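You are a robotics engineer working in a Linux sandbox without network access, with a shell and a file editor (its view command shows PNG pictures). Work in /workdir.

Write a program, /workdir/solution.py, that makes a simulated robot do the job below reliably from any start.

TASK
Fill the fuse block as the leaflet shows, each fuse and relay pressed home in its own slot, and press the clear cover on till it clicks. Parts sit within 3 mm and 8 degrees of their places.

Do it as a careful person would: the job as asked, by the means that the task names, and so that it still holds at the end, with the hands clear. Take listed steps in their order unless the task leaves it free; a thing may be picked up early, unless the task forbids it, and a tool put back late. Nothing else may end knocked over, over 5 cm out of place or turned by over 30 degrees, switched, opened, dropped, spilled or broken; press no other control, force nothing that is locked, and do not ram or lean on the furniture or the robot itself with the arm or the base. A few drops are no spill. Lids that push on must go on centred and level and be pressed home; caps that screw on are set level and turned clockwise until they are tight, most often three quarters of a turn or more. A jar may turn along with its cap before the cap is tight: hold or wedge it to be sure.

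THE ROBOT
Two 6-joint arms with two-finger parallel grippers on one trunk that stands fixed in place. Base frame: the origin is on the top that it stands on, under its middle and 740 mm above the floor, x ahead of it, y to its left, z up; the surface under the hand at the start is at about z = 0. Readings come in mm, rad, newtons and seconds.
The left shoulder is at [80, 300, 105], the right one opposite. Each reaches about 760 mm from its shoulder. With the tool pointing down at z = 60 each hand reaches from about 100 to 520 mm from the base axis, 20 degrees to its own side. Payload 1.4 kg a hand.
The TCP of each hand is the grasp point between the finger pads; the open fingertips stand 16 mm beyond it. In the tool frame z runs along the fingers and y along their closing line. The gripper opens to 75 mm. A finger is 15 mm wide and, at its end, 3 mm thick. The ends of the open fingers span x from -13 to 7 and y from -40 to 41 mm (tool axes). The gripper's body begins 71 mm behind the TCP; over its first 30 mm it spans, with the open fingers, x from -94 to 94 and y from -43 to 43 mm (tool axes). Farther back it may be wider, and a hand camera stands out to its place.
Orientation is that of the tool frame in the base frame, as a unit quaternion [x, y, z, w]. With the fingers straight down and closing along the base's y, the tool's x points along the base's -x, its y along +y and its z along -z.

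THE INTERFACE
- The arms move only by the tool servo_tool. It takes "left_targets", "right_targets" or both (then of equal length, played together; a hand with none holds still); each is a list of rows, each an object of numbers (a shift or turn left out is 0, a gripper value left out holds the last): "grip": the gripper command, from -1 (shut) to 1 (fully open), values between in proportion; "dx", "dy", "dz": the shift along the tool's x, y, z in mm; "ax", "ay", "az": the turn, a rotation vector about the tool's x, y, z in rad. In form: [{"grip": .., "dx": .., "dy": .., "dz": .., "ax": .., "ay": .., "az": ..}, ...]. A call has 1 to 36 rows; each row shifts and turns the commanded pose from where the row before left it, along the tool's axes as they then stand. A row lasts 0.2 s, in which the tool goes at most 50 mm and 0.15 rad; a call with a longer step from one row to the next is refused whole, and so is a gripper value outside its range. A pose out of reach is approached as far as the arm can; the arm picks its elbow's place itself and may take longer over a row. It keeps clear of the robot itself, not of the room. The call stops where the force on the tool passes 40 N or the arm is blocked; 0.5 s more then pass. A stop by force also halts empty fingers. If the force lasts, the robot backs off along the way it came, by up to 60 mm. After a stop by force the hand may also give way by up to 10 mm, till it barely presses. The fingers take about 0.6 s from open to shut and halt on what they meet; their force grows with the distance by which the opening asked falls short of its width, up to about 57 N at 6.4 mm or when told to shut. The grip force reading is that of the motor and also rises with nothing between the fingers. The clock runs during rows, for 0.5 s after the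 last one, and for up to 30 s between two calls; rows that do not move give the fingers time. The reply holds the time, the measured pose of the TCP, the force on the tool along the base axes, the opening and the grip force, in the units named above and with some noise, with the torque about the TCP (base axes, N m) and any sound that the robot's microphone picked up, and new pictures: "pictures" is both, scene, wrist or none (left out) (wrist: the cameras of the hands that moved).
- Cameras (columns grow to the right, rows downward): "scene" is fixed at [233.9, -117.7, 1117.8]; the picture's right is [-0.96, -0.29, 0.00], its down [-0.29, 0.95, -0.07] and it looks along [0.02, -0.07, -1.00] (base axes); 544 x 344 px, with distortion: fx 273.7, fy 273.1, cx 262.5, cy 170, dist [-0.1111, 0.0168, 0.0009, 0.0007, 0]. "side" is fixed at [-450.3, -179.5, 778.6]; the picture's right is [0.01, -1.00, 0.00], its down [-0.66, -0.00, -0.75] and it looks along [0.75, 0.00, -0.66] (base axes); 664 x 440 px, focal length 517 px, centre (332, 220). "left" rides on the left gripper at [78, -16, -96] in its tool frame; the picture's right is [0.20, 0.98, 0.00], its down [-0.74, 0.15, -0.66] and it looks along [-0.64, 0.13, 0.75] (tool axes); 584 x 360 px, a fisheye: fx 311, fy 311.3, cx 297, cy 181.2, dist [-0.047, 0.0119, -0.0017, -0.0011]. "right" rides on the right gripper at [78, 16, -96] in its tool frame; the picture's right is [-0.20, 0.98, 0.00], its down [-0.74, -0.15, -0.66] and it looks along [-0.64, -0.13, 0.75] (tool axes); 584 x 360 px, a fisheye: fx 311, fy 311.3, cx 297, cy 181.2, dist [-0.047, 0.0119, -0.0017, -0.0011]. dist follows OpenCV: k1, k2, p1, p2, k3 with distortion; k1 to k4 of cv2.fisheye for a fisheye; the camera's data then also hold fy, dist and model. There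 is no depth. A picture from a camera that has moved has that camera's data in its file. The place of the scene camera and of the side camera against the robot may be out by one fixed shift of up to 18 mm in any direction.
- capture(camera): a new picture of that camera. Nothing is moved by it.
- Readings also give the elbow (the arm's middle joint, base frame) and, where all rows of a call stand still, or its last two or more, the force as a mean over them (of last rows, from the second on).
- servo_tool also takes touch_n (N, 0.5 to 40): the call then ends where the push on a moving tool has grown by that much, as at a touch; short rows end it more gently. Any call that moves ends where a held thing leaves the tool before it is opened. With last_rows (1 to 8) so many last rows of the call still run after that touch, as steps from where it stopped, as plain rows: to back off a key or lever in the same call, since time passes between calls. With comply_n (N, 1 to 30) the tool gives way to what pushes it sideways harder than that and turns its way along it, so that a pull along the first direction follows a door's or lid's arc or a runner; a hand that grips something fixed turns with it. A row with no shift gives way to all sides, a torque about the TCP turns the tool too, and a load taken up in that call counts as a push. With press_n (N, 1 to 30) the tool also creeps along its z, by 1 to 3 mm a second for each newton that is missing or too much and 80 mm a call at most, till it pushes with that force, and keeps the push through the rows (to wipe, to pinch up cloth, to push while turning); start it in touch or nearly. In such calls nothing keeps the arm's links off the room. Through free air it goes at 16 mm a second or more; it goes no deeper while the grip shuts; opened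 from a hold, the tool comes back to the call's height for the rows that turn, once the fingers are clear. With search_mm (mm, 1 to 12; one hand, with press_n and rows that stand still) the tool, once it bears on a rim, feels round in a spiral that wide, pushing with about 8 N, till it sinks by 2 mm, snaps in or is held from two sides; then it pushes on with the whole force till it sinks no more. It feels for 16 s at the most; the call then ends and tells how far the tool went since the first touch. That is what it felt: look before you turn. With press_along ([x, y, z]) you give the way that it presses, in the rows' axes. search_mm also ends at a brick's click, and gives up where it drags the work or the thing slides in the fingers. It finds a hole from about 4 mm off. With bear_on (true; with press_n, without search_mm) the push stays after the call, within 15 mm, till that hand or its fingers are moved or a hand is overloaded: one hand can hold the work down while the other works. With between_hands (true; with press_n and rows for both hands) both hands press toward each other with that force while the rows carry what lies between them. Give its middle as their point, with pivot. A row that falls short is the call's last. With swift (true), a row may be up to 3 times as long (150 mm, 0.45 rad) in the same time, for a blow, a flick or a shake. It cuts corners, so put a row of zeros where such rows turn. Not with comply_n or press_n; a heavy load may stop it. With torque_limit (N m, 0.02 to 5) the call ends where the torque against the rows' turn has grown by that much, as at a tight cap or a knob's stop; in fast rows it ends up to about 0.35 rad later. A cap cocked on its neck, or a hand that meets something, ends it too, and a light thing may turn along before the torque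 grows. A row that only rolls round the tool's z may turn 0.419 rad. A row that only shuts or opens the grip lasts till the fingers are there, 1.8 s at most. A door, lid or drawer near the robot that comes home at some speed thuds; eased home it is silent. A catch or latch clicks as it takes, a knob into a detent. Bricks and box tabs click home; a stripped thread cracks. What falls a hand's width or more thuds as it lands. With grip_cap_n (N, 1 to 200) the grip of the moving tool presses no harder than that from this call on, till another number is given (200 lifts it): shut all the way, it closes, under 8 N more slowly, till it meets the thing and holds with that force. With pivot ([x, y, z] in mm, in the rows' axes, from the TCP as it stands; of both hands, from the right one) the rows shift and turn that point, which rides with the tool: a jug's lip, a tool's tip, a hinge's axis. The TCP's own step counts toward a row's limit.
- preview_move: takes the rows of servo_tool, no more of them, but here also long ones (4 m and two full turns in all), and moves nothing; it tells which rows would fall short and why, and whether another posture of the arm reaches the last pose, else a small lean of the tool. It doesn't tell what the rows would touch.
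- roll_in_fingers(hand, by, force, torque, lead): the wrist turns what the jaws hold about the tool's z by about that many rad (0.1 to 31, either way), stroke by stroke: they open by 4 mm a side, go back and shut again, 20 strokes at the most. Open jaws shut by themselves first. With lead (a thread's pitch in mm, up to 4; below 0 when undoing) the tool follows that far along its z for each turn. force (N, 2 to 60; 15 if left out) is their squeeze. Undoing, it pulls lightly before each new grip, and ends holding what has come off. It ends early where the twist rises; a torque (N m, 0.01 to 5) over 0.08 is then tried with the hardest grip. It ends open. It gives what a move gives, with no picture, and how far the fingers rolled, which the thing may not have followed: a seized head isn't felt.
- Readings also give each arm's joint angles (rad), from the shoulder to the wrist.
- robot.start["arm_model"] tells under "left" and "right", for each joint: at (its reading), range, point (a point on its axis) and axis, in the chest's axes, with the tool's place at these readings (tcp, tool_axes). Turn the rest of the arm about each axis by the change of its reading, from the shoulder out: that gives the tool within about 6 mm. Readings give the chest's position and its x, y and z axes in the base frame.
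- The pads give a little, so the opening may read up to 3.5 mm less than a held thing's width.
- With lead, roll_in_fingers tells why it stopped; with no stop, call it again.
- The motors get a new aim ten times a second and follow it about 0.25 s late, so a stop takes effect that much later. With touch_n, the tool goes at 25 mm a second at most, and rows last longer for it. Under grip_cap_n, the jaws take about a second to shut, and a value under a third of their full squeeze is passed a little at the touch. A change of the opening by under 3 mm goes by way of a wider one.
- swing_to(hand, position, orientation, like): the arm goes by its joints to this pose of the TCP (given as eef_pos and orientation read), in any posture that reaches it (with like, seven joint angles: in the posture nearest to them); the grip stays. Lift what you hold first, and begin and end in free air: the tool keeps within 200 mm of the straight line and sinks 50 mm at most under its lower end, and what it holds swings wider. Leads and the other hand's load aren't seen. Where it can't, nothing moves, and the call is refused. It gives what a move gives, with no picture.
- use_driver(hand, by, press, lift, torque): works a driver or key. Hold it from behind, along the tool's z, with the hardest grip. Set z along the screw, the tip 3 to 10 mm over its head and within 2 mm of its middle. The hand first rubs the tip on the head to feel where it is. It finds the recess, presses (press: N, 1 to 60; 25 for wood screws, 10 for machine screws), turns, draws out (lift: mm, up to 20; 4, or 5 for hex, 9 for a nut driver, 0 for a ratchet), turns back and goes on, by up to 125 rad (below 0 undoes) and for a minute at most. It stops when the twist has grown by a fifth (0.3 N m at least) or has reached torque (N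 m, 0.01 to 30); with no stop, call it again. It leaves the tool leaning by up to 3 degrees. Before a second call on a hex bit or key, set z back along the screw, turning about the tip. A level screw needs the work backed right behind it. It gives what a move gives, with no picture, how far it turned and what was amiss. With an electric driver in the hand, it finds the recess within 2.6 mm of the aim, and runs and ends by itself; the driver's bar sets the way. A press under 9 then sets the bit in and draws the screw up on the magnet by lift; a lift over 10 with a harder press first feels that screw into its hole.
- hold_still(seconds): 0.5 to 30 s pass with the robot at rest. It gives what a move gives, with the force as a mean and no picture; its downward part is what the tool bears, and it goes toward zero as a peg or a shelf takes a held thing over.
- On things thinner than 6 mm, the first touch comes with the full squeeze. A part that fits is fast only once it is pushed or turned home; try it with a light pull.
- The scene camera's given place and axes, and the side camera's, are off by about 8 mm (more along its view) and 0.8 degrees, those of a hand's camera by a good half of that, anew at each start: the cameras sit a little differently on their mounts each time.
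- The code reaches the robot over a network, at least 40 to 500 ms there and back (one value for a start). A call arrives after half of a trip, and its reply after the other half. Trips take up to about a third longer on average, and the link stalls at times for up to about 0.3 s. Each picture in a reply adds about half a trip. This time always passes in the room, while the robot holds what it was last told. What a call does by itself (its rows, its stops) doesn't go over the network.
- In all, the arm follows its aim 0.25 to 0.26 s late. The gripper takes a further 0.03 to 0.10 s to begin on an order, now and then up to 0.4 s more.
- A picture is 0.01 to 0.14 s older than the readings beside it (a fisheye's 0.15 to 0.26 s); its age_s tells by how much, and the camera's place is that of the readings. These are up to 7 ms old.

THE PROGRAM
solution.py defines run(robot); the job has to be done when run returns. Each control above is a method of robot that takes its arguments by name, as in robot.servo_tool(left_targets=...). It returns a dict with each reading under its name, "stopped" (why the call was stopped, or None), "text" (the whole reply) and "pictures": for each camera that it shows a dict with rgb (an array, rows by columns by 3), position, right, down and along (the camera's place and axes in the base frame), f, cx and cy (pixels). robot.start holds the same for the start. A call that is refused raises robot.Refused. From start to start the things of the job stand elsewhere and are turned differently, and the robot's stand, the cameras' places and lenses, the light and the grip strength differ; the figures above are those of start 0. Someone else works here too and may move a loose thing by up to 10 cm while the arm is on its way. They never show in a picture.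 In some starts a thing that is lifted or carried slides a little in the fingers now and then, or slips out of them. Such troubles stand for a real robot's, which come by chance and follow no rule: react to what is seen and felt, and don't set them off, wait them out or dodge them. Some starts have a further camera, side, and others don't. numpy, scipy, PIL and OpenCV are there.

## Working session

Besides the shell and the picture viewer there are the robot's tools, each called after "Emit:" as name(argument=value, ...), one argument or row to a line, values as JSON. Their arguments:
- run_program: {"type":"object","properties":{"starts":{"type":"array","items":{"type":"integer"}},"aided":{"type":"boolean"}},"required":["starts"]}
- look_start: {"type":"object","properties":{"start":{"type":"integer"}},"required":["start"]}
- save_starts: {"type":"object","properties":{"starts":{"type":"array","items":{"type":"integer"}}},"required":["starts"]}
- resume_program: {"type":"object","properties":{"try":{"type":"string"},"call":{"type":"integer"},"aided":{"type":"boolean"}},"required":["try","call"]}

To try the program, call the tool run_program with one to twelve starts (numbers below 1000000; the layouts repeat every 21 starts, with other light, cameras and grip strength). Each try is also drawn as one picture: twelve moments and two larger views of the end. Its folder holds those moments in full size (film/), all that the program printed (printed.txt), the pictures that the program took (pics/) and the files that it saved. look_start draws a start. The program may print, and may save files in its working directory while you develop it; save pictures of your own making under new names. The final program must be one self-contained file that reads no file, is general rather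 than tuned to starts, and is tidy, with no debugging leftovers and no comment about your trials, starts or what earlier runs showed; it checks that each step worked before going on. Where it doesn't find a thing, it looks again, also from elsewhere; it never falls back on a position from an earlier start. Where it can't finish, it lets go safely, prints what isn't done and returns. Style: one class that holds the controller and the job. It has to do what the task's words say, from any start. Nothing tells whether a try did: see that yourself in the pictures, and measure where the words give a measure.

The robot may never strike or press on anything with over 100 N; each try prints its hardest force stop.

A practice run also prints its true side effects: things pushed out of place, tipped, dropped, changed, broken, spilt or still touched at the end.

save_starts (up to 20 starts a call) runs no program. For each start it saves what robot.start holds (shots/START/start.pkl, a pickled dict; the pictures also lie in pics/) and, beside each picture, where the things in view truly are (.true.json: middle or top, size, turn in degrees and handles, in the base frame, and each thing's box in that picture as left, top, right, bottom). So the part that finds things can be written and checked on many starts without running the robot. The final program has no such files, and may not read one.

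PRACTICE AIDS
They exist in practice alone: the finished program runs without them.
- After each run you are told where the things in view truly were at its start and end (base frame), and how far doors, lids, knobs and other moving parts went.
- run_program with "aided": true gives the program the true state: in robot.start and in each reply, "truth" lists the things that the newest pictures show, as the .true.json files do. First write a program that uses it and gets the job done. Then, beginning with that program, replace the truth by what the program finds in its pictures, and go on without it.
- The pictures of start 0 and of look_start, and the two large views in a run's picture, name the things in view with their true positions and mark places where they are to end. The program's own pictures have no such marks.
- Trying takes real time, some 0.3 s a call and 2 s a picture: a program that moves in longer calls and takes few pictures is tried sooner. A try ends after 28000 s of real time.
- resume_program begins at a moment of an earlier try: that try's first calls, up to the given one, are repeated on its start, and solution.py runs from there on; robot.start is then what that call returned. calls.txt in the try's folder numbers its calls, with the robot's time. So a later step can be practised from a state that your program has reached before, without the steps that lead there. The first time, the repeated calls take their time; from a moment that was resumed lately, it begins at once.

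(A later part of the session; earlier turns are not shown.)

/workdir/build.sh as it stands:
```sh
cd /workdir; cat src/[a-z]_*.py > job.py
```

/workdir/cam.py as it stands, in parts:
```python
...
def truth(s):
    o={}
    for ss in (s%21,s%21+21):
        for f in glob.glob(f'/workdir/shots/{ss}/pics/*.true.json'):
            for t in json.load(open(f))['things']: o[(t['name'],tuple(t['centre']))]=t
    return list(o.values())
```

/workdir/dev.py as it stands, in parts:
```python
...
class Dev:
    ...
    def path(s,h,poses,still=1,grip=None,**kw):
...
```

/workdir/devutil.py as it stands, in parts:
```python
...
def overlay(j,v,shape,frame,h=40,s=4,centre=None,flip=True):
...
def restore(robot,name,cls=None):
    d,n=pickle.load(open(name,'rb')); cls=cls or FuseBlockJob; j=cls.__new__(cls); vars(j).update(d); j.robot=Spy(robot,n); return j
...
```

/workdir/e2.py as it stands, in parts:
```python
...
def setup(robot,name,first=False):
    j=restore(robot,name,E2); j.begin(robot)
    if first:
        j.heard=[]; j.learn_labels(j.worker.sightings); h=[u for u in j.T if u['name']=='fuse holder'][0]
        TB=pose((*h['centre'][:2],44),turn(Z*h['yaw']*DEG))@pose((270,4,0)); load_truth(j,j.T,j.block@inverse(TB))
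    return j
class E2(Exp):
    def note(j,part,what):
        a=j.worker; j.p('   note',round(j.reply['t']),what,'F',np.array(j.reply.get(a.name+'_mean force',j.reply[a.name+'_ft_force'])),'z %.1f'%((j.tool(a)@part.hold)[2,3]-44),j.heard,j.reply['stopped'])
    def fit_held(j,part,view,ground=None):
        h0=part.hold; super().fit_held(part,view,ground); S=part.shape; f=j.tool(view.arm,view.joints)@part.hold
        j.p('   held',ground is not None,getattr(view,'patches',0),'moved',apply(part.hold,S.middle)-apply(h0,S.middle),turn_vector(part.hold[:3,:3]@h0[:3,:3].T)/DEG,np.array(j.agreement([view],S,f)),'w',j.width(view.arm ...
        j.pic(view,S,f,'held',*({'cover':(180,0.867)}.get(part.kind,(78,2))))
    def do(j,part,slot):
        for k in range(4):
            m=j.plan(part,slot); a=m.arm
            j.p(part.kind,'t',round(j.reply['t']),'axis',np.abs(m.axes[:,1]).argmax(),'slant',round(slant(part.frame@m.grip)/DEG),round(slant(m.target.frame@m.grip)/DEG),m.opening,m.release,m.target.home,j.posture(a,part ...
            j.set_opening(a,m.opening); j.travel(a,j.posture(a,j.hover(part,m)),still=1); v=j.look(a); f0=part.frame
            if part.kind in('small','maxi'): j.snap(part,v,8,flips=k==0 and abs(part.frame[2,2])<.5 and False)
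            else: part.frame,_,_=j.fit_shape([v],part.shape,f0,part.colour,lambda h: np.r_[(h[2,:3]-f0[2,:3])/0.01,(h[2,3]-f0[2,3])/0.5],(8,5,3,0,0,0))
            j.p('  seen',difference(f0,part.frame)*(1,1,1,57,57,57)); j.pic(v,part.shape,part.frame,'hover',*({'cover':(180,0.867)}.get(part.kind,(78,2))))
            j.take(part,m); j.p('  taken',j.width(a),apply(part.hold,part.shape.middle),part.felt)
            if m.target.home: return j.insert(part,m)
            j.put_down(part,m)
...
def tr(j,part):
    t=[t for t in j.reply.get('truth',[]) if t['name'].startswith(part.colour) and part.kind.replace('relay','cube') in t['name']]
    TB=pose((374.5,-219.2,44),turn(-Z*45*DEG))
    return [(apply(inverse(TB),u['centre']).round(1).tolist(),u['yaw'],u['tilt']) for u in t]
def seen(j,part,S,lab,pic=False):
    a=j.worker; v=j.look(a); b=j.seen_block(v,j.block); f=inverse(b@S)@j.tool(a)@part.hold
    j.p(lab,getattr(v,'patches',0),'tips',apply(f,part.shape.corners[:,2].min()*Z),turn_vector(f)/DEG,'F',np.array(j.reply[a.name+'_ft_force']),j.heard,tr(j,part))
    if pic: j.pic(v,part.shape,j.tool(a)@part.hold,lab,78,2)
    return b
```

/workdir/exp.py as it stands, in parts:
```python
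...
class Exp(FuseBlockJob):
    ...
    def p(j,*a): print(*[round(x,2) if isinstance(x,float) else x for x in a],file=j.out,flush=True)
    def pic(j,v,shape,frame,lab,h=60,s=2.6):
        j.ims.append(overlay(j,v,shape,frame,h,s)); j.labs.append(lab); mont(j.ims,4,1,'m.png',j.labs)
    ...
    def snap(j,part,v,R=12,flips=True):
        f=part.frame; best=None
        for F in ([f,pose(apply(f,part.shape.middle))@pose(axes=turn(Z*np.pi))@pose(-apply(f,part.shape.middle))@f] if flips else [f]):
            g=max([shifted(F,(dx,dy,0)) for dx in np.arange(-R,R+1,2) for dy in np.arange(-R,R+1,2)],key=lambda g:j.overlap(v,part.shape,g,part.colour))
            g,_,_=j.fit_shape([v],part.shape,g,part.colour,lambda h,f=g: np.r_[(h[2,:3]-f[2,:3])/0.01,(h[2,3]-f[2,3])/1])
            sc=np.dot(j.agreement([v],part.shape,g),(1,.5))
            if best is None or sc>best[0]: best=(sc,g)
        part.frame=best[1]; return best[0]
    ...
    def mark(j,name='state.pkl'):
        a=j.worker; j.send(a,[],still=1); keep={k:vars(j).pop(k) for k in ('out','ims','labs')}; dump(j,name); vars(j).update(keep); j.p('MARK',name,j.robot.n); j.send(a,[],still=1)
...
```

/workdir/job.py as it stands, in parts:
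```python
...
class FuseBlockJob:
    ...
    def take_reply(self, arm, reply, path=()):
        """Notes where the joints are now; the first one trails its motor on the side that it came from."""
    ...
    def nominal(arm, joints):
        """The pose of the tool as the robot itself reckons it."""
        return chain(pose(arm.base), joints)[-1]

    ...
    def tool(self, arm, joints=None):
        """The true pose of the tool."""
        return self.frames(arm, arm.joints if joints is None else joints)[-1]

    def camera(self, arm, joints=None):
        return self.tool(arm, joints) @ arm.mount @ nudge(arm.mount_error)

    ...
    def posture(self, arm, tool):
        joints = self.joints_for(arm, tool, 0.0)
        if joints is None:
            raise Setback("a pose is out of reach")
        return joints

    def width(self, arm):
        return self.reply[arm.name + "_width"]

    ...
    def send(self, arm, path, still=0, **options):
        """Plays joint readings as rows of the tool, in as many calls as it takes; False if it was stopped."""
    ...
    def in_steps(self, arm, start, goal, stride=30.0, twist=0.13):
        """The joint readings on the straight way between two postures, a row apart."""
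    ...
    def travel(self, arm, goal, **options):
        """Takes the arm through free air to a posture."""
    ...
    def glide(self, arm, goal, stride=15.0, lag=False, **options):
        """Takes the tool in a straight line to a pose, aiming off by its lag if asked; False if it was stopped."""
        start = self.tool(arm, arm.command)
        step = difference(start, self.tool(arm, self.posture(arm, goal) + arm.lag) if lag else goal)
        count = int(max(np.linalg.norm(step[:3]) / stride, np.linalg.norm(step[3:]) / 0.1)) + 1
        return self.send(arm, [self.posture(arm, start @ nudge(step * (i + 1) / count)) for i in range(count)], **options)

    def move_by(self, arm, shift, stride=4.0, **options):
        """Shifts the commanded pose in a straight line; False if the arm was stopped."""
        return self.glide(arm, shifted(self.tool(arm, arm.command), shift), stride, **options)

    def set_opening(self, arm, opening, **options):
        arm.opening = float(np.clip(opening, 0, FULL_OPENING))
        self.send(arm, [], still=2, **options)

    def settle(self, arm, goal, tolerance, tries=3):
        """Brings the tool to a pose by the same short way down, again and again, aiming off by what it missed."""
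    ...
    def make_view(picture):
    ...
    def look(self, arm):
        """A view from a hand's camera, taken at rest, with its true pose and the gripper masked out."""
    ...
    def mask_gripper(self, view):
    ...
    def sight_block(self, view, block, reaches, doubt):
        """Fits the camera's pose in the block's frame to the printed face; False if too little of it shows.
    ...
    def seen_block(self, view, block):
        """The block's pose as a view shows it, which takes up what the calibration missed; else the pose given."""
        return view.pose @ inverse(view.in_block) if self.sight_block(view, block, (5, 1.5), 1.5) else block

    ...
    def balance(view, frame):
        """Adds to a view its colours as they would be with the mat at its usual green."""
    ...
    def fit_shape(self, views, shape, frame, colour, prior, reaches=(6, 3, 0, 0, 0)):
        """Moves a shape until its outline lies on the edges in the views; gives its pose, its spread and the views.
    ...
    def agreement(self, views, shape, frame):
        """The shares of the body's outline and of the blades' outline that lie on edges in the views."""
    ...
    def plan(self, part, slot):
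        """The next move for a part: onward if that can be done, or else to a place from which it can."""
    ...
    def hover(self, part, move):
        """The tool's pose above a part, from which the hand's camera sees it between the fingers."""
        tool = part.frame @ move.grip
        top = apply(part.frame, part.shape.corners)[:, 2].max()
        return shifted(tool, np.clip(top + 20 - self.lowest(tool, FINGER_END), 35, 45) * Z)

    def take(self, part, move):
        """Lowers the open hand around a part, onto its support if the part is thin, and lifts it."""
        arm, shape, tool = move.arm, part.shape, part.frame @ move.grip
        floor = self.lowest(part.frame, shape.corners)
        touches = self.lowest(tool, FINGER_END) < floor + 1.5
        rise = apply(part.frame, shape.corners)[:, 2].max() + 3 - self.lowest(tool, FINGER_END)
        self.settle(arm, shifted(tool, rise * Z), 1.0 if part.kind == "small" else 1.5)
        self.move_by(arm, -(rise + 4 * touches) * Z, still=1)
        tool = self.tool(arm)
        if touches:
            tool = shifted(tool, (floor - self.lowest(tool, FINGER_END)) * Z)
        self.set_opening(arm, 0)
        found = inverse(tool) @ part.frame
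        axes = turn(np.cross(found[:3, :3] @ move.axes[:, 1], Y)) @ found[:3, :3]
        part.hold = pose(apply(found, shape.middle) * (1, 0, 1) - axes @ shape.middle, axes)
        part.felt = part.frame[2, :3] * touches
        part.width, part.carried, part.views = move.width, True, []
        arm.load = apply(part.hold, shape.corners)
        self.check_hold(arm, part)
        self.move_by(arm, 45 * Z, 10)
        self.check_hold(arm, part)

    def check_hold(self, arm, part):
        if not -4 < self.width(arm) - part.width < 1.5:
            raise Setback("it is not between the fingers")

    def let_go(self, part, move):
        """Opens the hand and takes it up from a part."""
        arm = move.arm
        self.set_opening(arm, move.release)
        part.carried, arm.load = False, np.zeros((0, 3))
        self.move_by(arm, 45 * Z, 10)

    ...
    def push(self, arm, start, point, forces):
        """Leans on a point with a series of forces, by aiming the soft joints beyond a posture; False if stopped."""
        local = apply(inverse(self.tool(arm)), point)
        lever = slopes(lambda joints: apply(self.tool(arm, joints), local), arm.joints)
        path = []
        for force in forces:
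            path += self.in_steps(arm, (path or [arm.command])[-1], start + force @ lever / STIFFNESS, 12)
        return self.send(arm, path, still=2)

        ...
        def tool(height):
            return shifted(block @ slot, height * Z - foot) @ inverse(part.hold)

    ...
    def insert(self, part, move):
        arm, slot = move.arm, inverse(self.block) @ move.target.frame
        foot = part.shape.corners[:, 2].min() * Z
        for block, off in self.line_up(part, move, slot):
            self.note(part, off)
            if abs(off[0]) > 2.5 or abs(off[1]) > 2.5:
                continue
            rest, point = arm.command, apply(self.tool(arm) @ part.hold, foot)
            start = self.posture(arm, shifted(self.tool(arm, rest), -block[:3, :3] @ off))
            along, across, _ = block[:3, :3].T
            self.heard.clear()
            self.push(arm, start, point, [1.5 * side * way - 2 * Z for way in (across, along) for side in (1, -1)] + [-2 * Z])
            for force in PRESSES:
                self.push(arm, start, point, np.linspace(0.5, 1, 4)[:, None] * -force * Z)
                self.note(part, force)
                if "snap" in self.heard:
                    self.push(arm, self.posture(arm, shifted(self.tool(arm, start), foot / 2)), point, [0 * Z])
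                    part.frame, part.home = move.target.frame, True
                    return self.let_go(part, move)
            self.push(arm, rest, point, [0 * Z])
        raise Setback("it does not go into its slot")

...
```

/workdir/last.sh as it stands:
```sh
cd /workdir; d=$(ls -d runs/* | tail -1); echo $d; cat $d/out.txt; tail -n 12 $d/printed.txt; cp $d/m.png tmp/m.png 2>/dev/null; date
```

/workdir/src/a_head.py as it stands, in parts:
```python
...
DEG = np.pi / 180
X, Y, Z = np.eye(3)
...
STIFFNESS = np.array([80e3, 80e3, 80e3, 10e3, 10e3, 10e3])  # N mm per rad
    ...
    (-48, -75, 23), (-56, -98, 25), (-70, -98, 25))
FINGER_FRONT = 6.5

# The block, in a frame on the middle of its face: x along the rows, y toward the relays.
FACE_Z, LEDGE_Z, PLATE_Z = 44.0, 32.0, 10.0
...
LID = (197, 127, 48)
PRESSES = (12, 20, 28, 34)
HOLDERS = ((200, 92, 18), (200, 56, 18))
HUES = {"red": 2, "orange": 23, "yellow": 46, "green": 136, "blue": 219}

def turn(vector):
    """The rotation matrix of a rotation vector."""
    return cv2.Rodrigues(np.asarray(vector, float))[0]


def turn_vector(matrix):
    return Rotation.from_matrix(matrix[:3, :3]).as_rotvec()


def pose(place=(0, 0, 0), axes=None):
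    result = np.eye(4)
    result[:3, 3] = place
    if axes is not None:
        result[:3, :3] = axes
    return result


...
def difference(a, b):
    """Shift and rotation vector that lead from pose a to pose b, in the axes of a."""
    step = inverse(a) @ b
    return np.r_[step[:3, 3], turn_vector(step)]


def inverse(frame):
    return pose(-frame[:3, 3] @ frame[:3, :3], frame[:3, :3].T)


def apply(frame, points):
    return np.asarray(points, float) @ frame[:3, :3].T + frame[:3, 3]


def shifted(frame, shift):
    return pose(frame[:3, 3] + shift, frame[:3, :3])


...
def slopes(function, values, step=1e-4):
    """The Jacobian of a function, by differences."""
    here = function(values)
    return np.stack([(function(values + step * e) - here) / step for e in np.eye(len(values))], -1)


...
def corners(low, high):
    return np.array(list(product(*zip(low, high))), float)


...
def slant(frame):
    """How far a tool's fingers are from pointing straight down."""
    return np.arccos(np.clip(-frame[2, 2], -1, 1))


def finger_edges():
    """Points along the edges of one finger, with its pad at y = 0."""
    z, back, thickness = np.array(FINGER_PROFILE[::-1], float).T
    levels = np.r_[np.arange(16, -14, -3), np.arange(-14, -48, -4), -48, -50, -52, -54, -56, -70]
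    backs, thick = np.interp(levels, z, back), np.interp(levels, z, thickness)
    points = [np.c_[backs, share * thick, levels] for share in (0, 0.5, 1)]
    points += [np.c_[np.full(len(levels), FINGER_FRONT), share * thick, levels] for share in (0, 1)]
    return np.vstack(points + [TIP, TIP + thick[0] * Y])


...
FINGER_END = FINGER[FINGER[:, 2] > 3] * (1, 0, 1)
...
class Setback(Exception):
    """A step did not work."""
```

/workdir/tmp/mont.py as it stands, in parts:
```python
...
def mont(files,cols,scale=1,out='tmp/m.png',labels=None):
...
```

View /workdir/runs/021_start10/m.png

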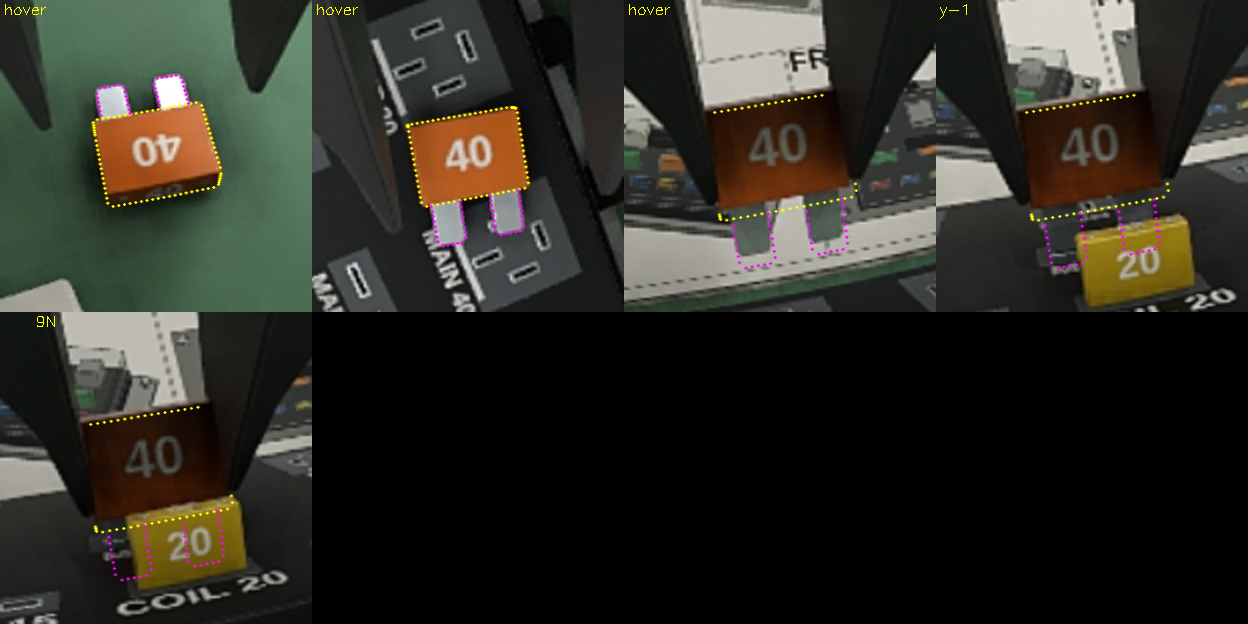

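```bash
cd /workdir; cat runs/021_start10/pics/069_right.json | head -c 900; echo; cat > tmp/t_held.py <<'EOF'
import sys; sys.path.insert(0,'/workdir')
from e2 import *
import json
from PIL import Image
class R: start={}; Refused=Exception
j=restore(R(),'/workdir/runs/021_start10/s2.pkl',FuseBlockJob); a=j.worker; p=j.parts[6]
def view(n):
    d=json.load(open('/workdir/runs/021_start10/pics/%03d_right.json'%n)); d['rgb']=np.array(Image.open('/workdir/runs/021_start10/pics/%03d_right.png'%n).convert('RGB'))
    for k in ('position','right','down','along'): d[k]=np.array(d[k])
    v=j.make_view(d); v.arm=a; v.joints=a.joints; v.opening=28; v.pose=j.camera(a); j.mask_gripper(v); j.balance(v,j.block); return v
ims=[]
for n in (69,84,93,114,122):
    v=view(n); tool=j.tool(a); hold=p.hold; S=p.shape
    def prior(frame):
        now=inverse(tool)@frame; slide=apply(now,S.middle)-apply(hold,S.middle)
        return np.r_[slide/(4,0.7,4),turn_vector(now[:3,:3]@hold[:3,:3].T)/(0.012,0.025,0.012)]
    f,cov,_=j.fit_shape([v],S,tool@hold,p.colour,prior,(6,4,3,0,0,0,0))
    print(n,difference(tool@hold,f)*(1,1,1,57,57,57),np.sqrt(np.diag(cov))[:3],j.agreement([v],S,f))
    ims.append(overlay(j,v,S,f,52,3))
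mont(ims,4,1,'tmp/m.png')
print(p.hold, apply(p.hold,p.shape.middle))
EOF
python3 tmp/t_held.py
```

```text
{"position": [258.2, -279.6, 147.6], "right": [0.9911, 0.1208, -0.0558], "down": [0.1278, -0.7468, 0.6526], "along": [0.0372, -0.654, -0.7556], "f": 311.0, "cx": 297.0, "cy": 181.2, "fy": 311.3, "dist": [-0.047, 0.0119, -0.0017, -0.0011], "model": "fisheye", "age_s": 0.234}
69 [-0.3  -1.1  -1.54 -0.37  0.22  0.05] [0.31 1.76 0.6 ] (np.float64(0.0851060976733721), np.float64(0.4582177959902342))
84 [-0.62 -1.58  2.6   0.25  0.33  0.02] [0.22 1.19 0.18] (np.float64(0.3858437047031019), np.float64(0.3273321692310967))
93 [-0.17 -4.3   1.22  0.22  0.15 -0.02] [0.15 0.73 0.14] (np.float64(0.7706189844365183), np.float64(0.8189161601454857))
114 [ 0.35  0.85  0.77 -0.27 -0.06  0.02] [0.13 0.77 0.16] (np.float64(0.5013648159994433), np.float64(0.42047549793288586))
122 [ 0.28 -0.33  0.72 -0.4  -0.07 -0.  ] [0.17 0.91 0.17] (np.float64(0.4786937497452732), np.float64(0.43247661078713207))
[[ 0.    0.71 -0.71  6.28]
 [ 1.   -0.   -0.    0.  ]
 [-0.   -0.71 -0.71 19.92]
 [ 0.    0.    0.    1.  ]] [-1.34  0.   12.27]
```

View /workdir/tmp/m.png

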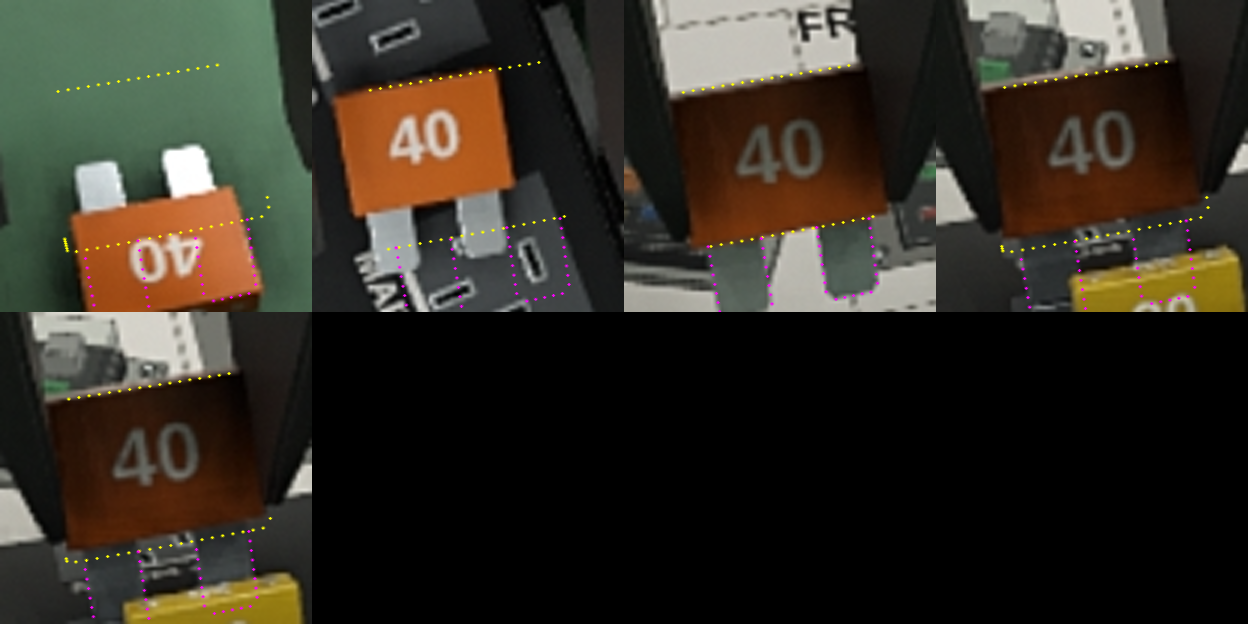

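```bash
cd /workdir; cat > solution.py <<'EOF'
import sys; sys.path.insert(0,'/workdir')
from e2 import *
def run(robot):
    j=setup(robot,'/workdir/runs/021_start10/s2.pkl'); P=j.parts; p=P[6]; a=j.worker; j.heard=[]
    m=j.move; S=inverse(j.block)@m.target.frame
    p.hold=p.hold@pose((0,-2.6,1.9))
    foot=-12.7*Z; b=j.block
    tool=lambda d: shifted(b@S,b[:3,:3]@d-foot)@inverse(p.hold)
    b=seen(j,p,S,'hover',True)
    def text(): return [l for l in j.reply['text'].split('\n') if not l.startswith(('left_','right_','t:','chest','right joints','left joints'))]
    for x,y,n in ((-1,2.5,12),(2,-5,12),(-1,4.5,25)):
        j.settle(a,tool((x,y,2)),1.2,2); j.move_by(a,-3.5*Z,1.5,still=1); seen(j,p,S,'aim %s %s'%(x,y))
        t0=j.reply['t']; j.heard=[]
        way=-j.tool(a)[2,:3]
        j.send(a,[],still=3,press_n=n,search_mm=6,press_along=[float(w) for w in way]); j.p(round(j.reply['t']-t0,1),text())
        j.p('  cmd-read',difference(j.tool(a,a.command),j.tool(a))*(1,1,1,57,57,57))
        seen(j,p,S,'    after',True)
        j.move_by(a,30*Z,3,still=1); j.p('  up',j.heard,'cmd-read',(j.tool(a)[:3,3]-j.tool(a,a.command)[:3,3]),j.width(a))
        f=j.nominal(a,a.command); t0=j.reply['t']
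        r=j.robot.swing_to(hand=a.name,position=[float(v) for v in f[:3,3]],orientation=[float(v) for v in Rotation.from_matrix(f[:3,:3]).as_quat()],like=[float(v) for v in j.reply[a.name+'_joint angles']])
        j.take_reply(a,r); j.p('  swing',round(j.reply['t']-t0,1),'cmd-read',(j.tool(a)[:3,3]-j.tool(a,a.command)[:3,3]),text())
EOF
```

```text
(no output)
```

Emit:
resume_program(
  try="021_start10",
  call=67,
  aided=true,
)

```text
start 10: the program ran to its end; ended at 244 s after 23 calls; force stops 0; side effects: fb maxi is still touched; picture: runs/022_start10/film.png
truly, at the start (base frame, mm): red small fuse middle [175.0, 104.0, 10.0], turned -43.0 degrees; blue small fuse middle [375.0, -5.0, 10.0], turned -67.0 degrees; yellow small fuse middle [156.0, -106.0, 10.0], turned -125.0 degrees; blue small fuse middle [93.0, -99.0, 10.0], turned -39.0 degrees; red small fuse middle [283.0, 1.0, 10.0], turned 143.0 degrees; green maxi fuse middle [387.0, -65.0, 5.0], turned -149.0 degrees; orange maxi fuse middle [264.0, -371.0, 5.0], turned -163.0 degrees; green maxi fuse middle [111.0, -51.0, 5.0], turned 40.0 degrees; white cube relay middle [281.0, -301.0, 19.0], turned 118.0 degrees; grey cube relay middle [574.0, -218.0, 19.0], turned -126.0 degrees; grey cube relay middle [417.0, -430.0, 19.0], turned -123.0 degrees; clear fuse cover middle [645.0, -380.0, 33.0], turned 131.0 degrees; relay holder middle [534.0, -442.0, 9.0], turned -45.0 degrees; leaflet middle [564.0, -21.0, 133.0], turned -45.0 degrees; fuse holder middle [180.0, -32.0, 9.0], turned -45.0 degrees
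truly, at the end (base frame, mm): red small fuse middle [175.0, 104.0, 10.0], turned -43.0 degrees; blue small fuse middle [375.0, -5.0, 10.0], turned -67.0 degrees; yellow small fuse middle [346.0, -248.0, 47.0], turned 135.0 degrees; blue small fuse middle [93.0, -99.0, 10.0], turned -39.0 degrees; red small fuse middle [283.0, 1.0, 10.0], turned 143.0 degrees; green maxi fuse middle [387.0, -65.0, 5.0], turned -149.0 degrees; orange maxi fuse middle [369.0, -223.0, 87.0], turned 135.0 degrees; green maxi fuse middle [111.0, -51.0, 5.0], turned 40.0 degrees; white cube relay middle [281.0, -301.0, 19.0], turned 118.0 degrees; grey cube relay middle [574.0, -218.0, 19.0], turned -126.0 degrees; grey cube relay middle [417.0, -430.0, 19.0], turned -123.0 degrees; clear fuse cover middle [645.0, -380.0, 33.0], turned 131.0 degrees; fuse holder middle [180.0, -32.0, 9.0], turned -45.0 degrees; leaflet middle [564.0, -21.0, 133.0], turned -45.0 degrees; relay holder middle [534.0, -442.0, 9.0], turned -45.0 degrees; pin holder middle [-336.0, 647.0, 10.0], turned -45.0 degrees
```

```bash
cd /workdir; sh last.sh
```

```text
runs/022_start10
hover 19 tips [-0.92 -4.22 37.74] [-0.61  0.57  0.1 ] F [-0.3  0.7  0.8] [] [([0.9, -5.9, 55.0], 135.0, 2)]
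aim -1 2.5 26 tips [ 1.1  -3.11  0.15] [-0.28  0.38 -0.01] F [0.4 0.6 2.2] [] [([-1.2, -6.6, 17.0], 135.0, 1)]
18.0 ['the right tool went since the first touch: [0.1, -0.2, -1.7]']
  cmd-read [ -2.75  -1.36   4.6    3.02 -10.78  -7.01]
    after 0 tips [ -3.05 -11.64  -0.75] [-10.91   7.08   3.03] F [ 1.3 -0.6  8.3] [] [([1.6, -0.9, 17.0], 137.0, 14)]
  up [] cmd-read [-13.87  -4.2  -28.71] 27.9
  swing 1.0 cmd-read [-1.46 -1.44 -0.95] []
aim 2 -5 25 tips [-1.18  5.61  0.19] [-0.2   0.26  0.21] F [0.6 1.5 0.9] [] [([0.9, -15.8, 17.0], 135.0, 1)]
17.9 ['the right tool went since the first touch: [0.7, -1.5, -2.1]']
  cmd-read [-0.56 -4.19  2.88 -0.86 -8.5  -6.55]
    after 4 tips [-8.32  0.64 -1.35] [-8.62  3.6   4.89] F [0.9 1.7 9.3] [] [([5.9, -10.8, 16.0], 140.0, 11)]
  up [] cmd-read [-10.03  -9.81 -27.9 ] 27.9
  swing 1.0 cmd-read [-0.8  -1.67 -1.13] []
aim -1 4.5 26 tips [ 0.74 -5.99  0.07] [-0.38  0.2   0.07] F [ 0.2 -1.   1.7] [] [([-0.5, -4.5, 17.0], 135.0, 1)]
17.8 ['the right tool went since the first touch: [0.6, -2.9, -1.8]']
  cmd-read [ -1.87  -6.12   3.35   0.19 -10.15  -6.55]
    after 0 tips [ -5.79 -12.75  -1.07] [-10.26   4.73   4.57] F [ 1.6  0.6 10.2] [] [([4.5, 0.5, 17.0], 139.0, 12)]
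  up [] cmd-read [-10.56 -12.43 -28.58] 27.9
  swing 1.0 cmd-read [-1.13 -0.96 -1.58] []
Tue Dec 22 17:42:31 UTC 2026
```

```bash
cd /workdir
python3 - <<'EOF'
import re
s=open('/workdir/src/a_head.py').read()
s=s.replace("""    backs, thick = np.interp(levels, z, back), np.interp(levels, z, thickness)
""","""    backs, thick = np.minimum(np.interp(levels, z, back), -FINGER_WIDTH / 2), np.interp(levels, z, thickness)
""")
s=s.replace("FINGER_FRONT = 6.5\n","FINGER_FRONT, FINGER_WIDTH = 6.5, 15\n")
s=s.replace("PRESSES = (12, 20, 28, 34)\n","PRESSES = (12, 20, 28, 34)\nPECKS = ((0, 0), (0, 2.2), (0, -2.2), (0, 0), (0, 4.4), (0, -4.4))\n")
open('/workdir/src/a_head.py','w').write(s)
EOF
cat > src/h_hand.py <<'EOF'
    # ---- Taking a part and putting it down ----

    @staticmethod
    def lowest(frame, points):
        return apply(frame, points)[:, 2].min()

    def hover(self, part, move):
        """The tool's pose above a part, from which the hand's camera sees it between the fingers."""
        tool = part.frame @ move.grip
        top = apply(part.frame, part.shape.corners)[:, 2].max()
        return shifted(tool, np.clip(top + 20 - self.lowest(tool, FINGER_END), 35, 45) * Z)

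    def fit_held(self, part, view, doubt, ground=None, slack=0.2):
        """Corrects how a part sits in the fingers from a view; ground is a plane that it rests on, within a slack."""
        shape, hold, tool = part.shape, part.hold, self.tool(view.arm, view.joints)

        def prior(frame):
            now = inverse(tool) @ frame
            slide = apply(now, shape.middle) - apply(hold, shape.middle)
            gap = self.lowest(inverse(ground) @ frame, part.foot) if ground is not None else 0
            return np.r_[slide / (doubt, 0.5, doubt), turn_vector(now[:3, :3] @ hold[:3, :3].T) / (0.012, 0.025, 0.012),
                         gap / slack]

        frame, _, _ = self.fit_shape([view], shape, tool @ hold, part.colour, prior,
                                     (5, 3, 0, 0, 0) if part.colour in HUES else (0,) * 5)
        part.hold = inverse(tool) @ frame

    def take(self, part, move):
        """Lowers the open hand around a part, onto its support if the part is thin, and lifts it."""
        arm, shape, tool = move.arm, part.shape, part.frame @ move.grip
        heights = apply(part.frame, shape.corners)[:, 2]
        touches = self.lowest(tool, FINGER_END) < heights.min() + 1.5
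        rise = heights.max() + 3 - self.lowest(tool, FINGER_END)
        self.settle(arm, shifted(tool, rise * Z), 1.0 if part.kind == "small" else 1.5)
        self.move_by(arm, -(rise + 3 * touches) * Z, still=1)
        tool = self.tool(arm)
        if touches:
            tool = shifted(tool, (heights.min() - self.lowest(tool, FINGER_END)) * Z)
        self.set_opening(arm, 0)
        found = inverse(tool) @ part.frame
        axes = turn(np.cross(found[:3, :3] @ move.axes[:, 1], Y)) @ found[:3, :3]
        part.hold = pose(apply(found, shape.middle) * (1, 0, 1) - axes @ shape.middle, axes)
        part.width, part.carried, part.views = move.width, True, []
        arm.load = apply(part.hold, shape.corners)
        self.check_hold(arm, part)
        part.foot = shape.corners[heights < heights.min() + 1].mean(0, keepdims=True)
        view = self.look(arm)
        if heights.min() > FACE_Z - 2 and self.sight_block(view, self.block, (5, 1.5), 1.5):
            self.fit_held(part, view, 2, view.pose @ inverse(view.in_block))
        else:
            self.fit_held(part, view, 2, pose(heights.min() * Z), 1.0)
        self.move_by(arm, 45 * Z, 10)
        self.check_hold(arm, part)

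    def check_hold(self, arm, part):
        if not -4 < self.width(arm) - part.width < 1.5:
            raise Setback("it is not between the fingers")

    def let_go(self, part, move):
        """Opens the hand and takes it up from a part."""
        arm = move.arm
        self.set_opening(arm, move.release)
        part.carried, arm.load = False, np.zeros((0, 3))
        self.move_by(arm, 45 * Z, 10)

    def put_down(self, part, move):
        arm, frame = move.arm, move.target.frame
        tool = frame @ inverse(part.hold)
        self.travel(arm, self.posture(arm, shifted(tool, 40 * Z)))
        self.check_hold(arm, part)
        self.glide(arm, shifted(tool, 6 * Z), lag=True)
        self.move_by(arm, -9 * Z, 2.5, still=1)
        self.check_hold(arm, part)
        middle = apply(self.tool(arm) @ part.hold, part.shape.middle)
        part.frame = shifted(frame, (middle - apply(frame, part.shape.middle)) * (1, 1, 0))
        self.let_go(part, move)

    # ---- Pressing a part home ----

    def push(self, arm, start, point, forces):
        """Leans on a point with a series of forces, by aiming the soft joints beyond a posture; False if stopped."""
        local = apply(inverse(self.tool(arm)), point)
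        lever = slopes(lambda joints: apply(self.tool(arm, joints), local), arm.joints)
        path = []
        for force in forces:
            path += self.in_steps(arm, (path or [arm.command])[-1], start + force @ lever / STIFFNESS, 12)
        return self.send(arm, path, still=2)

    def insert(self, part, move):
        """Stands a part lightly on its slot and presses it home; if it does not sink, tries just beside."""
        arm, slot, block = move.arm, inverse(self.block) @ move.target.frame, self.block
        part.foot = part.shape.corners[:, 2].min() * Z[None]
        length, drift = -part.foot[0, 2], np.zeros(3)

        def tool(shift):
            return block @ shifted(slot, shift + length * Z) @ inverse(part.hold)

        def tips():
            return apply(inverse(block) @ self.tool(arm) @ part.hold, part.foot[0]) - slot[:3, 3]

        self.travel(arm, self.posture(arm, tool(30 * Z)), still=1)
        self.check_hold(arm, part)
        view = self.look(arm)
        block = self.seen_block(view, block)
        self.fit_held(part, view, 0.5)
        pecks = [np.r_[peck, 0] for peck in PECKS]
        for _ in range(len(pecks) + 3):
            if not pecks:
                break
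            self.settle(arm, tool(pecks[0] - drift + 3 * Z), 1.0, 2)
            self.move_by(arm, -6.5 * Z, 1.5, still=1)
            self.check_hold(arm, part)
            view = self.look(arm)
            block = self.seen_block(view, block)
            if slant(self.tool(arm)) < 25 * DEG:
                self.fit_held(part, view, 2, block)
            level, off = tips()[2], (tips() - pecks[0]) * (1, 1, 0)
            drift += 0.7 * off
            self.note(part, np.r_[pecks[0][:2], off[:2], level])
            if np.abs(off).max() < 2.5:
                pecks.pop(0)
                rest, point = arm.command, apply(self.tool(arm) @ part.hold, part.foot[0])
                start = self.posture(arm, shifted(self.tool(arm, rest), -block[:3, :3] @ off))
                along, across, _ = block[:3, :3].T
                self.heard.clear()
                self.push(arm, start, point, [1.5 * side * way - 2 * Z for way in (across, along) for side in (1, -1)] + [-2 * Z])
                for force in PRESSES:
                    self.push(arm, start, point, np.linspace(0.5, 1, 4)[:, None] * -force * Z)
                    self.note(part, force)
                    if "snap" in self.heard:
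                        self.push(arm, self.posture(arm, shifted(self.tool(arm, start), -length / 2 * Z)), point, [0 * Z])
                        part.frame, part.home = move.target.frame, True
                        return self.let_go(part, move)
                    if force == PRESSES[0]:
                        block = self.seen_block(self.look(arm), block)
                        self.note(part, tips())
                        if tips()[2] > min(level, 0) - 1.5 and tips()[2] > -3:
                            break
                self.push(arm, rest, point, [0 * Z])
            self.move_by(arm, (length + 5) * Z)
        raise Setback("it does not go into its slot")

EOF
python3 - <<'EOF'
s=open('/workdir/e2.py').read()
s=s.replace("def fit_held(j,part,view,ground=None):\n        h0=part.hold; super().fit_held(part,view,ground);","def fit_held(j,part,view,doubt,ground=None,slack=0.2):\n        h0=part.hold; super().fit_held(part,view,doubt,ground,slack);")
s=s.replace("apply(part.hold,part.shape.middle),part.felt)","apply(part.hold,part.shape.middle))")
s=s.replace("j.heard,j.reply['stopped'])","j.heard,j.reply['stopped'],tr(j,part))")
open('/workdir/e2.py','w').write(s)
EOF
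sh build.sh
cat > solution.py <<'EOF'
import sys; sys.path.insert(0,'/workdir')
from e2 import *
import traceback
def run(robot):
    j=setup(robot,'/workdir/runs/019_start10/s1.pkl'); P=j.parts; a=j.worker; j.heard=[]
    for k in (6,5,8,9):
        try: j.do(P[k],slot(k))
        except Exception: j.p(traceback.format_exc()); break
        j.mark('s%d.pkl'%k)
EOF
```

```text
(no output)
```

Emit:
resume_program(
  try="019_start10",
  call=46,
  aided=true,
)

```text
start 10: the program ran to its end; ended at 201 s after 44 calls; force stops 0; side effects: fb maxi is still touched; picture: runs/023_start10/film.png
truly, at the start (base frame, mm): red small fuse middle [175.0, 104.0, 10.0], turned -43.0 degrees; blue small fuse middle [375.0, -5.0, 10.0], turned -67.0 degrees; yellow small fuse middle [156.0, -106.0, 10.0], turned -125.0 degrees; blue small fuse middle [93.0, -99.0, 10.0], turned -39.0 degrees; red small fuse middle [283.0, 1.0, 10.0], turned 143.0 degrees; green maxi fuse middle [387.0, -65.0, 5.0], turned -149.0 degrees; orange maxi fuse middle [264.0, -371.0, 5.0], turned -163.0 degrees; green maxi fuse middle [111.0, -51.0, 5.0], turned 40.0 degrees; white cube relay middle [281.0, -301.0, 19.0], turned 118.0 degrees; grey cube relay middle [574.0, -218.0, 19.0], turned -126.0 degrees; grey cube relay middle [417.0, -430.0, 19.0], turned -123.0 degrees; clear fuse cover middle [645.0, -380.0, 33.0], turned 131.0 degrees; relay holder middle [534.0, -442.0, 9.0], turned -45.0 degrees; leaflet middle [564.0, -21.0, 133.0], turned -45.0 degrees; fuse holder middle [180.0, -32.0, 9.0], turned -45.0 degrees
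truly, at the end (base frame, mm): red small fuse middle [175.0, 104.0, 10.0], turned -43.0 degrees; blue small fuse middle [375.0, -5.0, 10.0], turned -67.0 degrees; yellow small fuse middle [346.0, -248.0, 47.0], turned 135.0 degrees; blue small fuse middle [93.0, -99.0, 10.0], turned -39.0 degrees; red small fuse middle [283.0, 1.0, 10.0], turned 143.0 degrees; green maxi fuse middle [387.0, -67.0, 15.0], turned -119.0 degrees; orange maxi fuse middle [367.0, -226.0, 48.0], turned 135.0 degrees; green maxi fuse middle [111.0, -51.0, 5.0], turned 40.0 degrees; white cube relay middle [281.0, -301.0, 19.0], turned 118.0 degrees; grey cube relay middle [574.0, -218.0, 19.0], turned -126.0 degrees; grey cube relay middle [417.0, -430.0, 19.0], turned -123.0 degrees; clear fuse cover middle [645.0, -380.0, 33.0], turned 131.0 degrees; leaflet middle [564.0, -21.0, 133.0], turned -45.0 degrees; fuse holder middle [180.0, -32.0, 9.0], turned -45.0 degrees; relay holder middle [534.0, -442.0, 9.0], turned -45.0 degrees; pin holder middle [-336.0, 647.0, 10.0], turned -45.0 degrees
```

```bash
cd /workdir; sh last.sh
```

```text
runs/023_start10
maxi t 111 axis 0 slant 0 0 43.2 43.2 False [-24.03   1.4  129.59  52.03   1.57  47.42] [14.65 21.72 93.97 67.21  1.2  71.09]
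  seen [ 1.03 -1.14 -2.39  0.08 -0.36  0.17]
   held True 0 moved [-0.48 -0.18  1.99] [0.13 0.04 0.28] [0.64 0.86] w 27.9
  taken 27.9 [ 0.41 -0.18 13.48]
maxi t 137 axis 0 slant 45 45 43.2 43.2 True [ 47.    30.38 100.62  66.25  44.22 -70.96] [  2.07 -10.03 136.15  20.46 -27.65 -34.91]
  seen [ 1.15 -1.1   1.05  0.24 -0.09  0.12]
   held True 14 moved [-0.72  0.14 -1.33] [ 0.14 -0.1  -0.15] [0.55 0.87] w 27.8
  taken 27.8 [-4.07  0.14 12.41]
   held False 21 moved [-0.16 -0.07  0.35] [ 0.03  0.4  -0.05] [0.63 0.79] w 27.8
   note 166 [ 0.    0.    1.29  0.07 -1.56] F [-0.51  0.14  1.55] z 11.2 [] None [([0.9, -10.1, 16.0], 135.0, 1)]
   note 171 12 F [4.07 0.75 8.5 ] z 3.6 [] None [([-0.5, -10.1, 10.0], 135.0, 1)]
   note 172 [-0.57 -3.12 -9.21] F [3.86 1.07 8.19] z 3.6 [] None [([-0.5, -10.1, 10.0], 135.0, 1)]
   note 174 20 F [ 4.9   1.72 14.29] z -1.2 [] None [([-0.5, -10.1, 8.0], 135.0, 1)]
   note 178 28 F [ 9.44  3.1  16.3 ] z -0.1 ['snap'] stopped in row 14 (right hand): the arm was blocked; the commanded pose is now the measured one [([-0.5, -10.1, 4.0], 135.0, 0)]
MARK s6.pkl 81
maxi t 184 axis 0 slant 0 0 43.2 43.2 False [ 42.26  36.83  80.88  64.99   0.95 -80.3 ] [ 24.27  22.96  92.18  67.72   1.1  -83.29]
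  seen [ 1.42 -1.76  1.01  0.38  0.38 -0.05]
Traceback (most recent call last):
  File "solution.py", line 7, in run
    try: j.do(P[k],slot(k))
         ~~~~^^^^^^^^^^^^^^
  File "/workdir/e2.py", line 23, in do
    j.take(part,m); j.p('  taken',j.width(a),apply(part.hold,part.shape.middle))
    ~~~~~~^^^^^^^^
  File "/workdir/job.py", line 1165, in take
    self.check_hold(arm, part)
    ~~~~~~~~~~~~~~~^^^^^^^^^^^
  File "/workdir/job.py", line 1177, in check_hold
    raise Setback("it is not between the fingers")
job.Setback: it is not between the fingers

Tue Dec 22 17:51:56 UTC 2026
```

View /workdir/tmp/m.png

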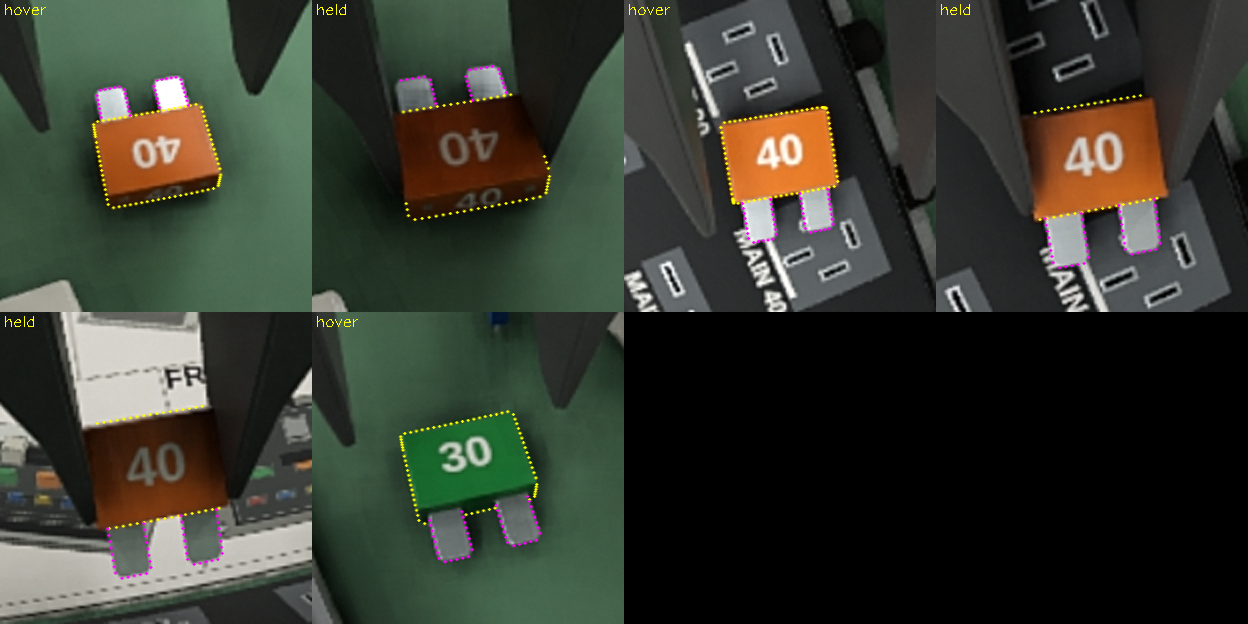

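```bash
cd /workdir; ls runs/023_start10/film runs/023_start10/pics | tr '\n' ' '; cat runs/023_start10/printed.txt | tail; python3 - <<'EOF'
import sys; sys.path.insert(0,'/workdir')
from cam import truth
for t in truth(10):
    if 'maxi' in t['name']: print(t)
EOF
```

```text
runs/023_start10/film: 00_110s.png 01_119s.png 02_126s.png 03_134s.png 04_145s.png 05_154s.png 06_154s.png 07_163s.png 08_174s.png 09_184s.png 10_196s.png 11_201s.png  runs/023_start10/pics: 069_right.json 069_right.png 073_right.json 073_right.png 085_right.json 085_right.png 089_right.json 089_right.png 093_right.json 093_right.png 097_right.json 097_right.png 100_right.json 100_right.png 112_right.json 112_right.png {'name': 'green maxi fuse', 'centre': [387.0, -65.0, 5.0], 'size': [29.0, 9.0, 34.0], 'yaw': -149.0, 'tilt': 90, 'foot_top_z': [0.0, 9.0], 'box': [-13, 31, 26, 85]}
{'name': 'orange maxi fuse', 'centre': [264.0, -371.0, 5.0], 'size': [29.0, 9.0, 34.0], 'yaw': -163.0, 'tilt': 90, 'foot_top_z': [0.0, 9.0]}
{'name': 'green maxi fuse', 'centre': [111.0, -51.0, 5.0], 'size': [29.0, 9.0, 34.0], 'yaw': 40.0, 'tilt': 90, 'foot_top_z': [0.0, 9.0]}
```

```bash
cd /workdir; python3 - <<'EOF'
import cv2
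a=cv2.imread('runs/023_start10/film/10_196s.png'); b=cv2.imread('runs/023_start10/film/11_201s.png'); print(a.shape)
cv2.imwrite('tmp/m.png',cv2.hconcat([a,b]))
EOF
tail -12 runs/023_start10/calls.txt
```

```text
(400, 640, 3)
79 180.8 s servo_tool
80 182.5 s servo_tool
81 183.4 s servo_tool
82 184.3 s servo_tool
83 186.2 s servo_tool
84 190.3 s servo_tool
85 191.2 s servo_tool
86 193.6 s servo_tool
87 195.7 s servo_tool
88 197.6 s servo_tool
89 199.2 s servo_tool
90 200.5 s servo_tool
```

View /workdir/tmp/m.png

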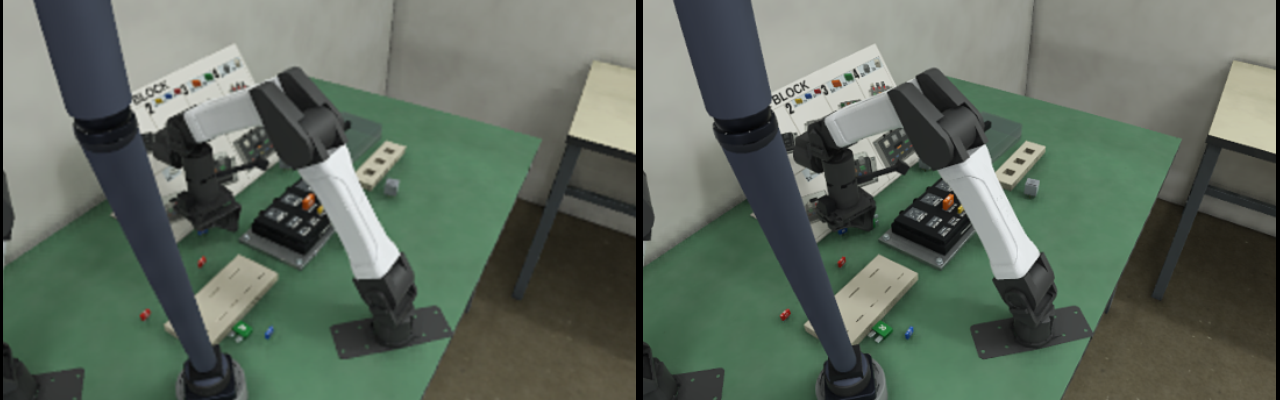

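```bash
cd /workdir; cat > solution.py <<'EOF'
import sys; sys.path.insert(0,'/workdir')
from e2 import *
import traceback
def run(robot):
    j=setup(robot,'/workdir/runs/023_start10/s6.pkl'); P=j.parts; a=j.worker; j.heard=[]; part=P[5]
    j.send(a,[],still=1)
    m=j.plan(part,slot(5))
    j.set_opening(a,m.opening); j.travel(a,j.posture(a,j.hover(part,m)),still=1); v=j.look(a); j.snap(part,v,8,False)
    shape, tool = part.shape, part.frame @ m.grip
    heights = apply(part.frame, shape.corners)[:, 2]
    rise = heights.max() + 3 - j.lowest(tool, FINGER_END); j.p(rise,heights.min())
    def st(l):
        v=j.look(a); d=difference(tool,j.tool(a))*(1,1,1,57,57,57); j.p(l,d,'F',np.array(j.reply['right_ft_force']),'w',j.width(a),[(t['centre'],t['yaw'],t['tilt']) for t in j.reply['truth'] if t['name'].startswith('green')]); j.pic(v,shape,part.frame,l,78,2)
    j.settle(a, shifted(tool, rise * Z), 1.5); st('above')
    j.move_by(a, -(rise + 3) * Z, still=1); st('down')
    for o in (34,29,25,20,0):
        j.set_opening(a,o); st('o%d'%o)
EOF
```

```text
(no output)
```

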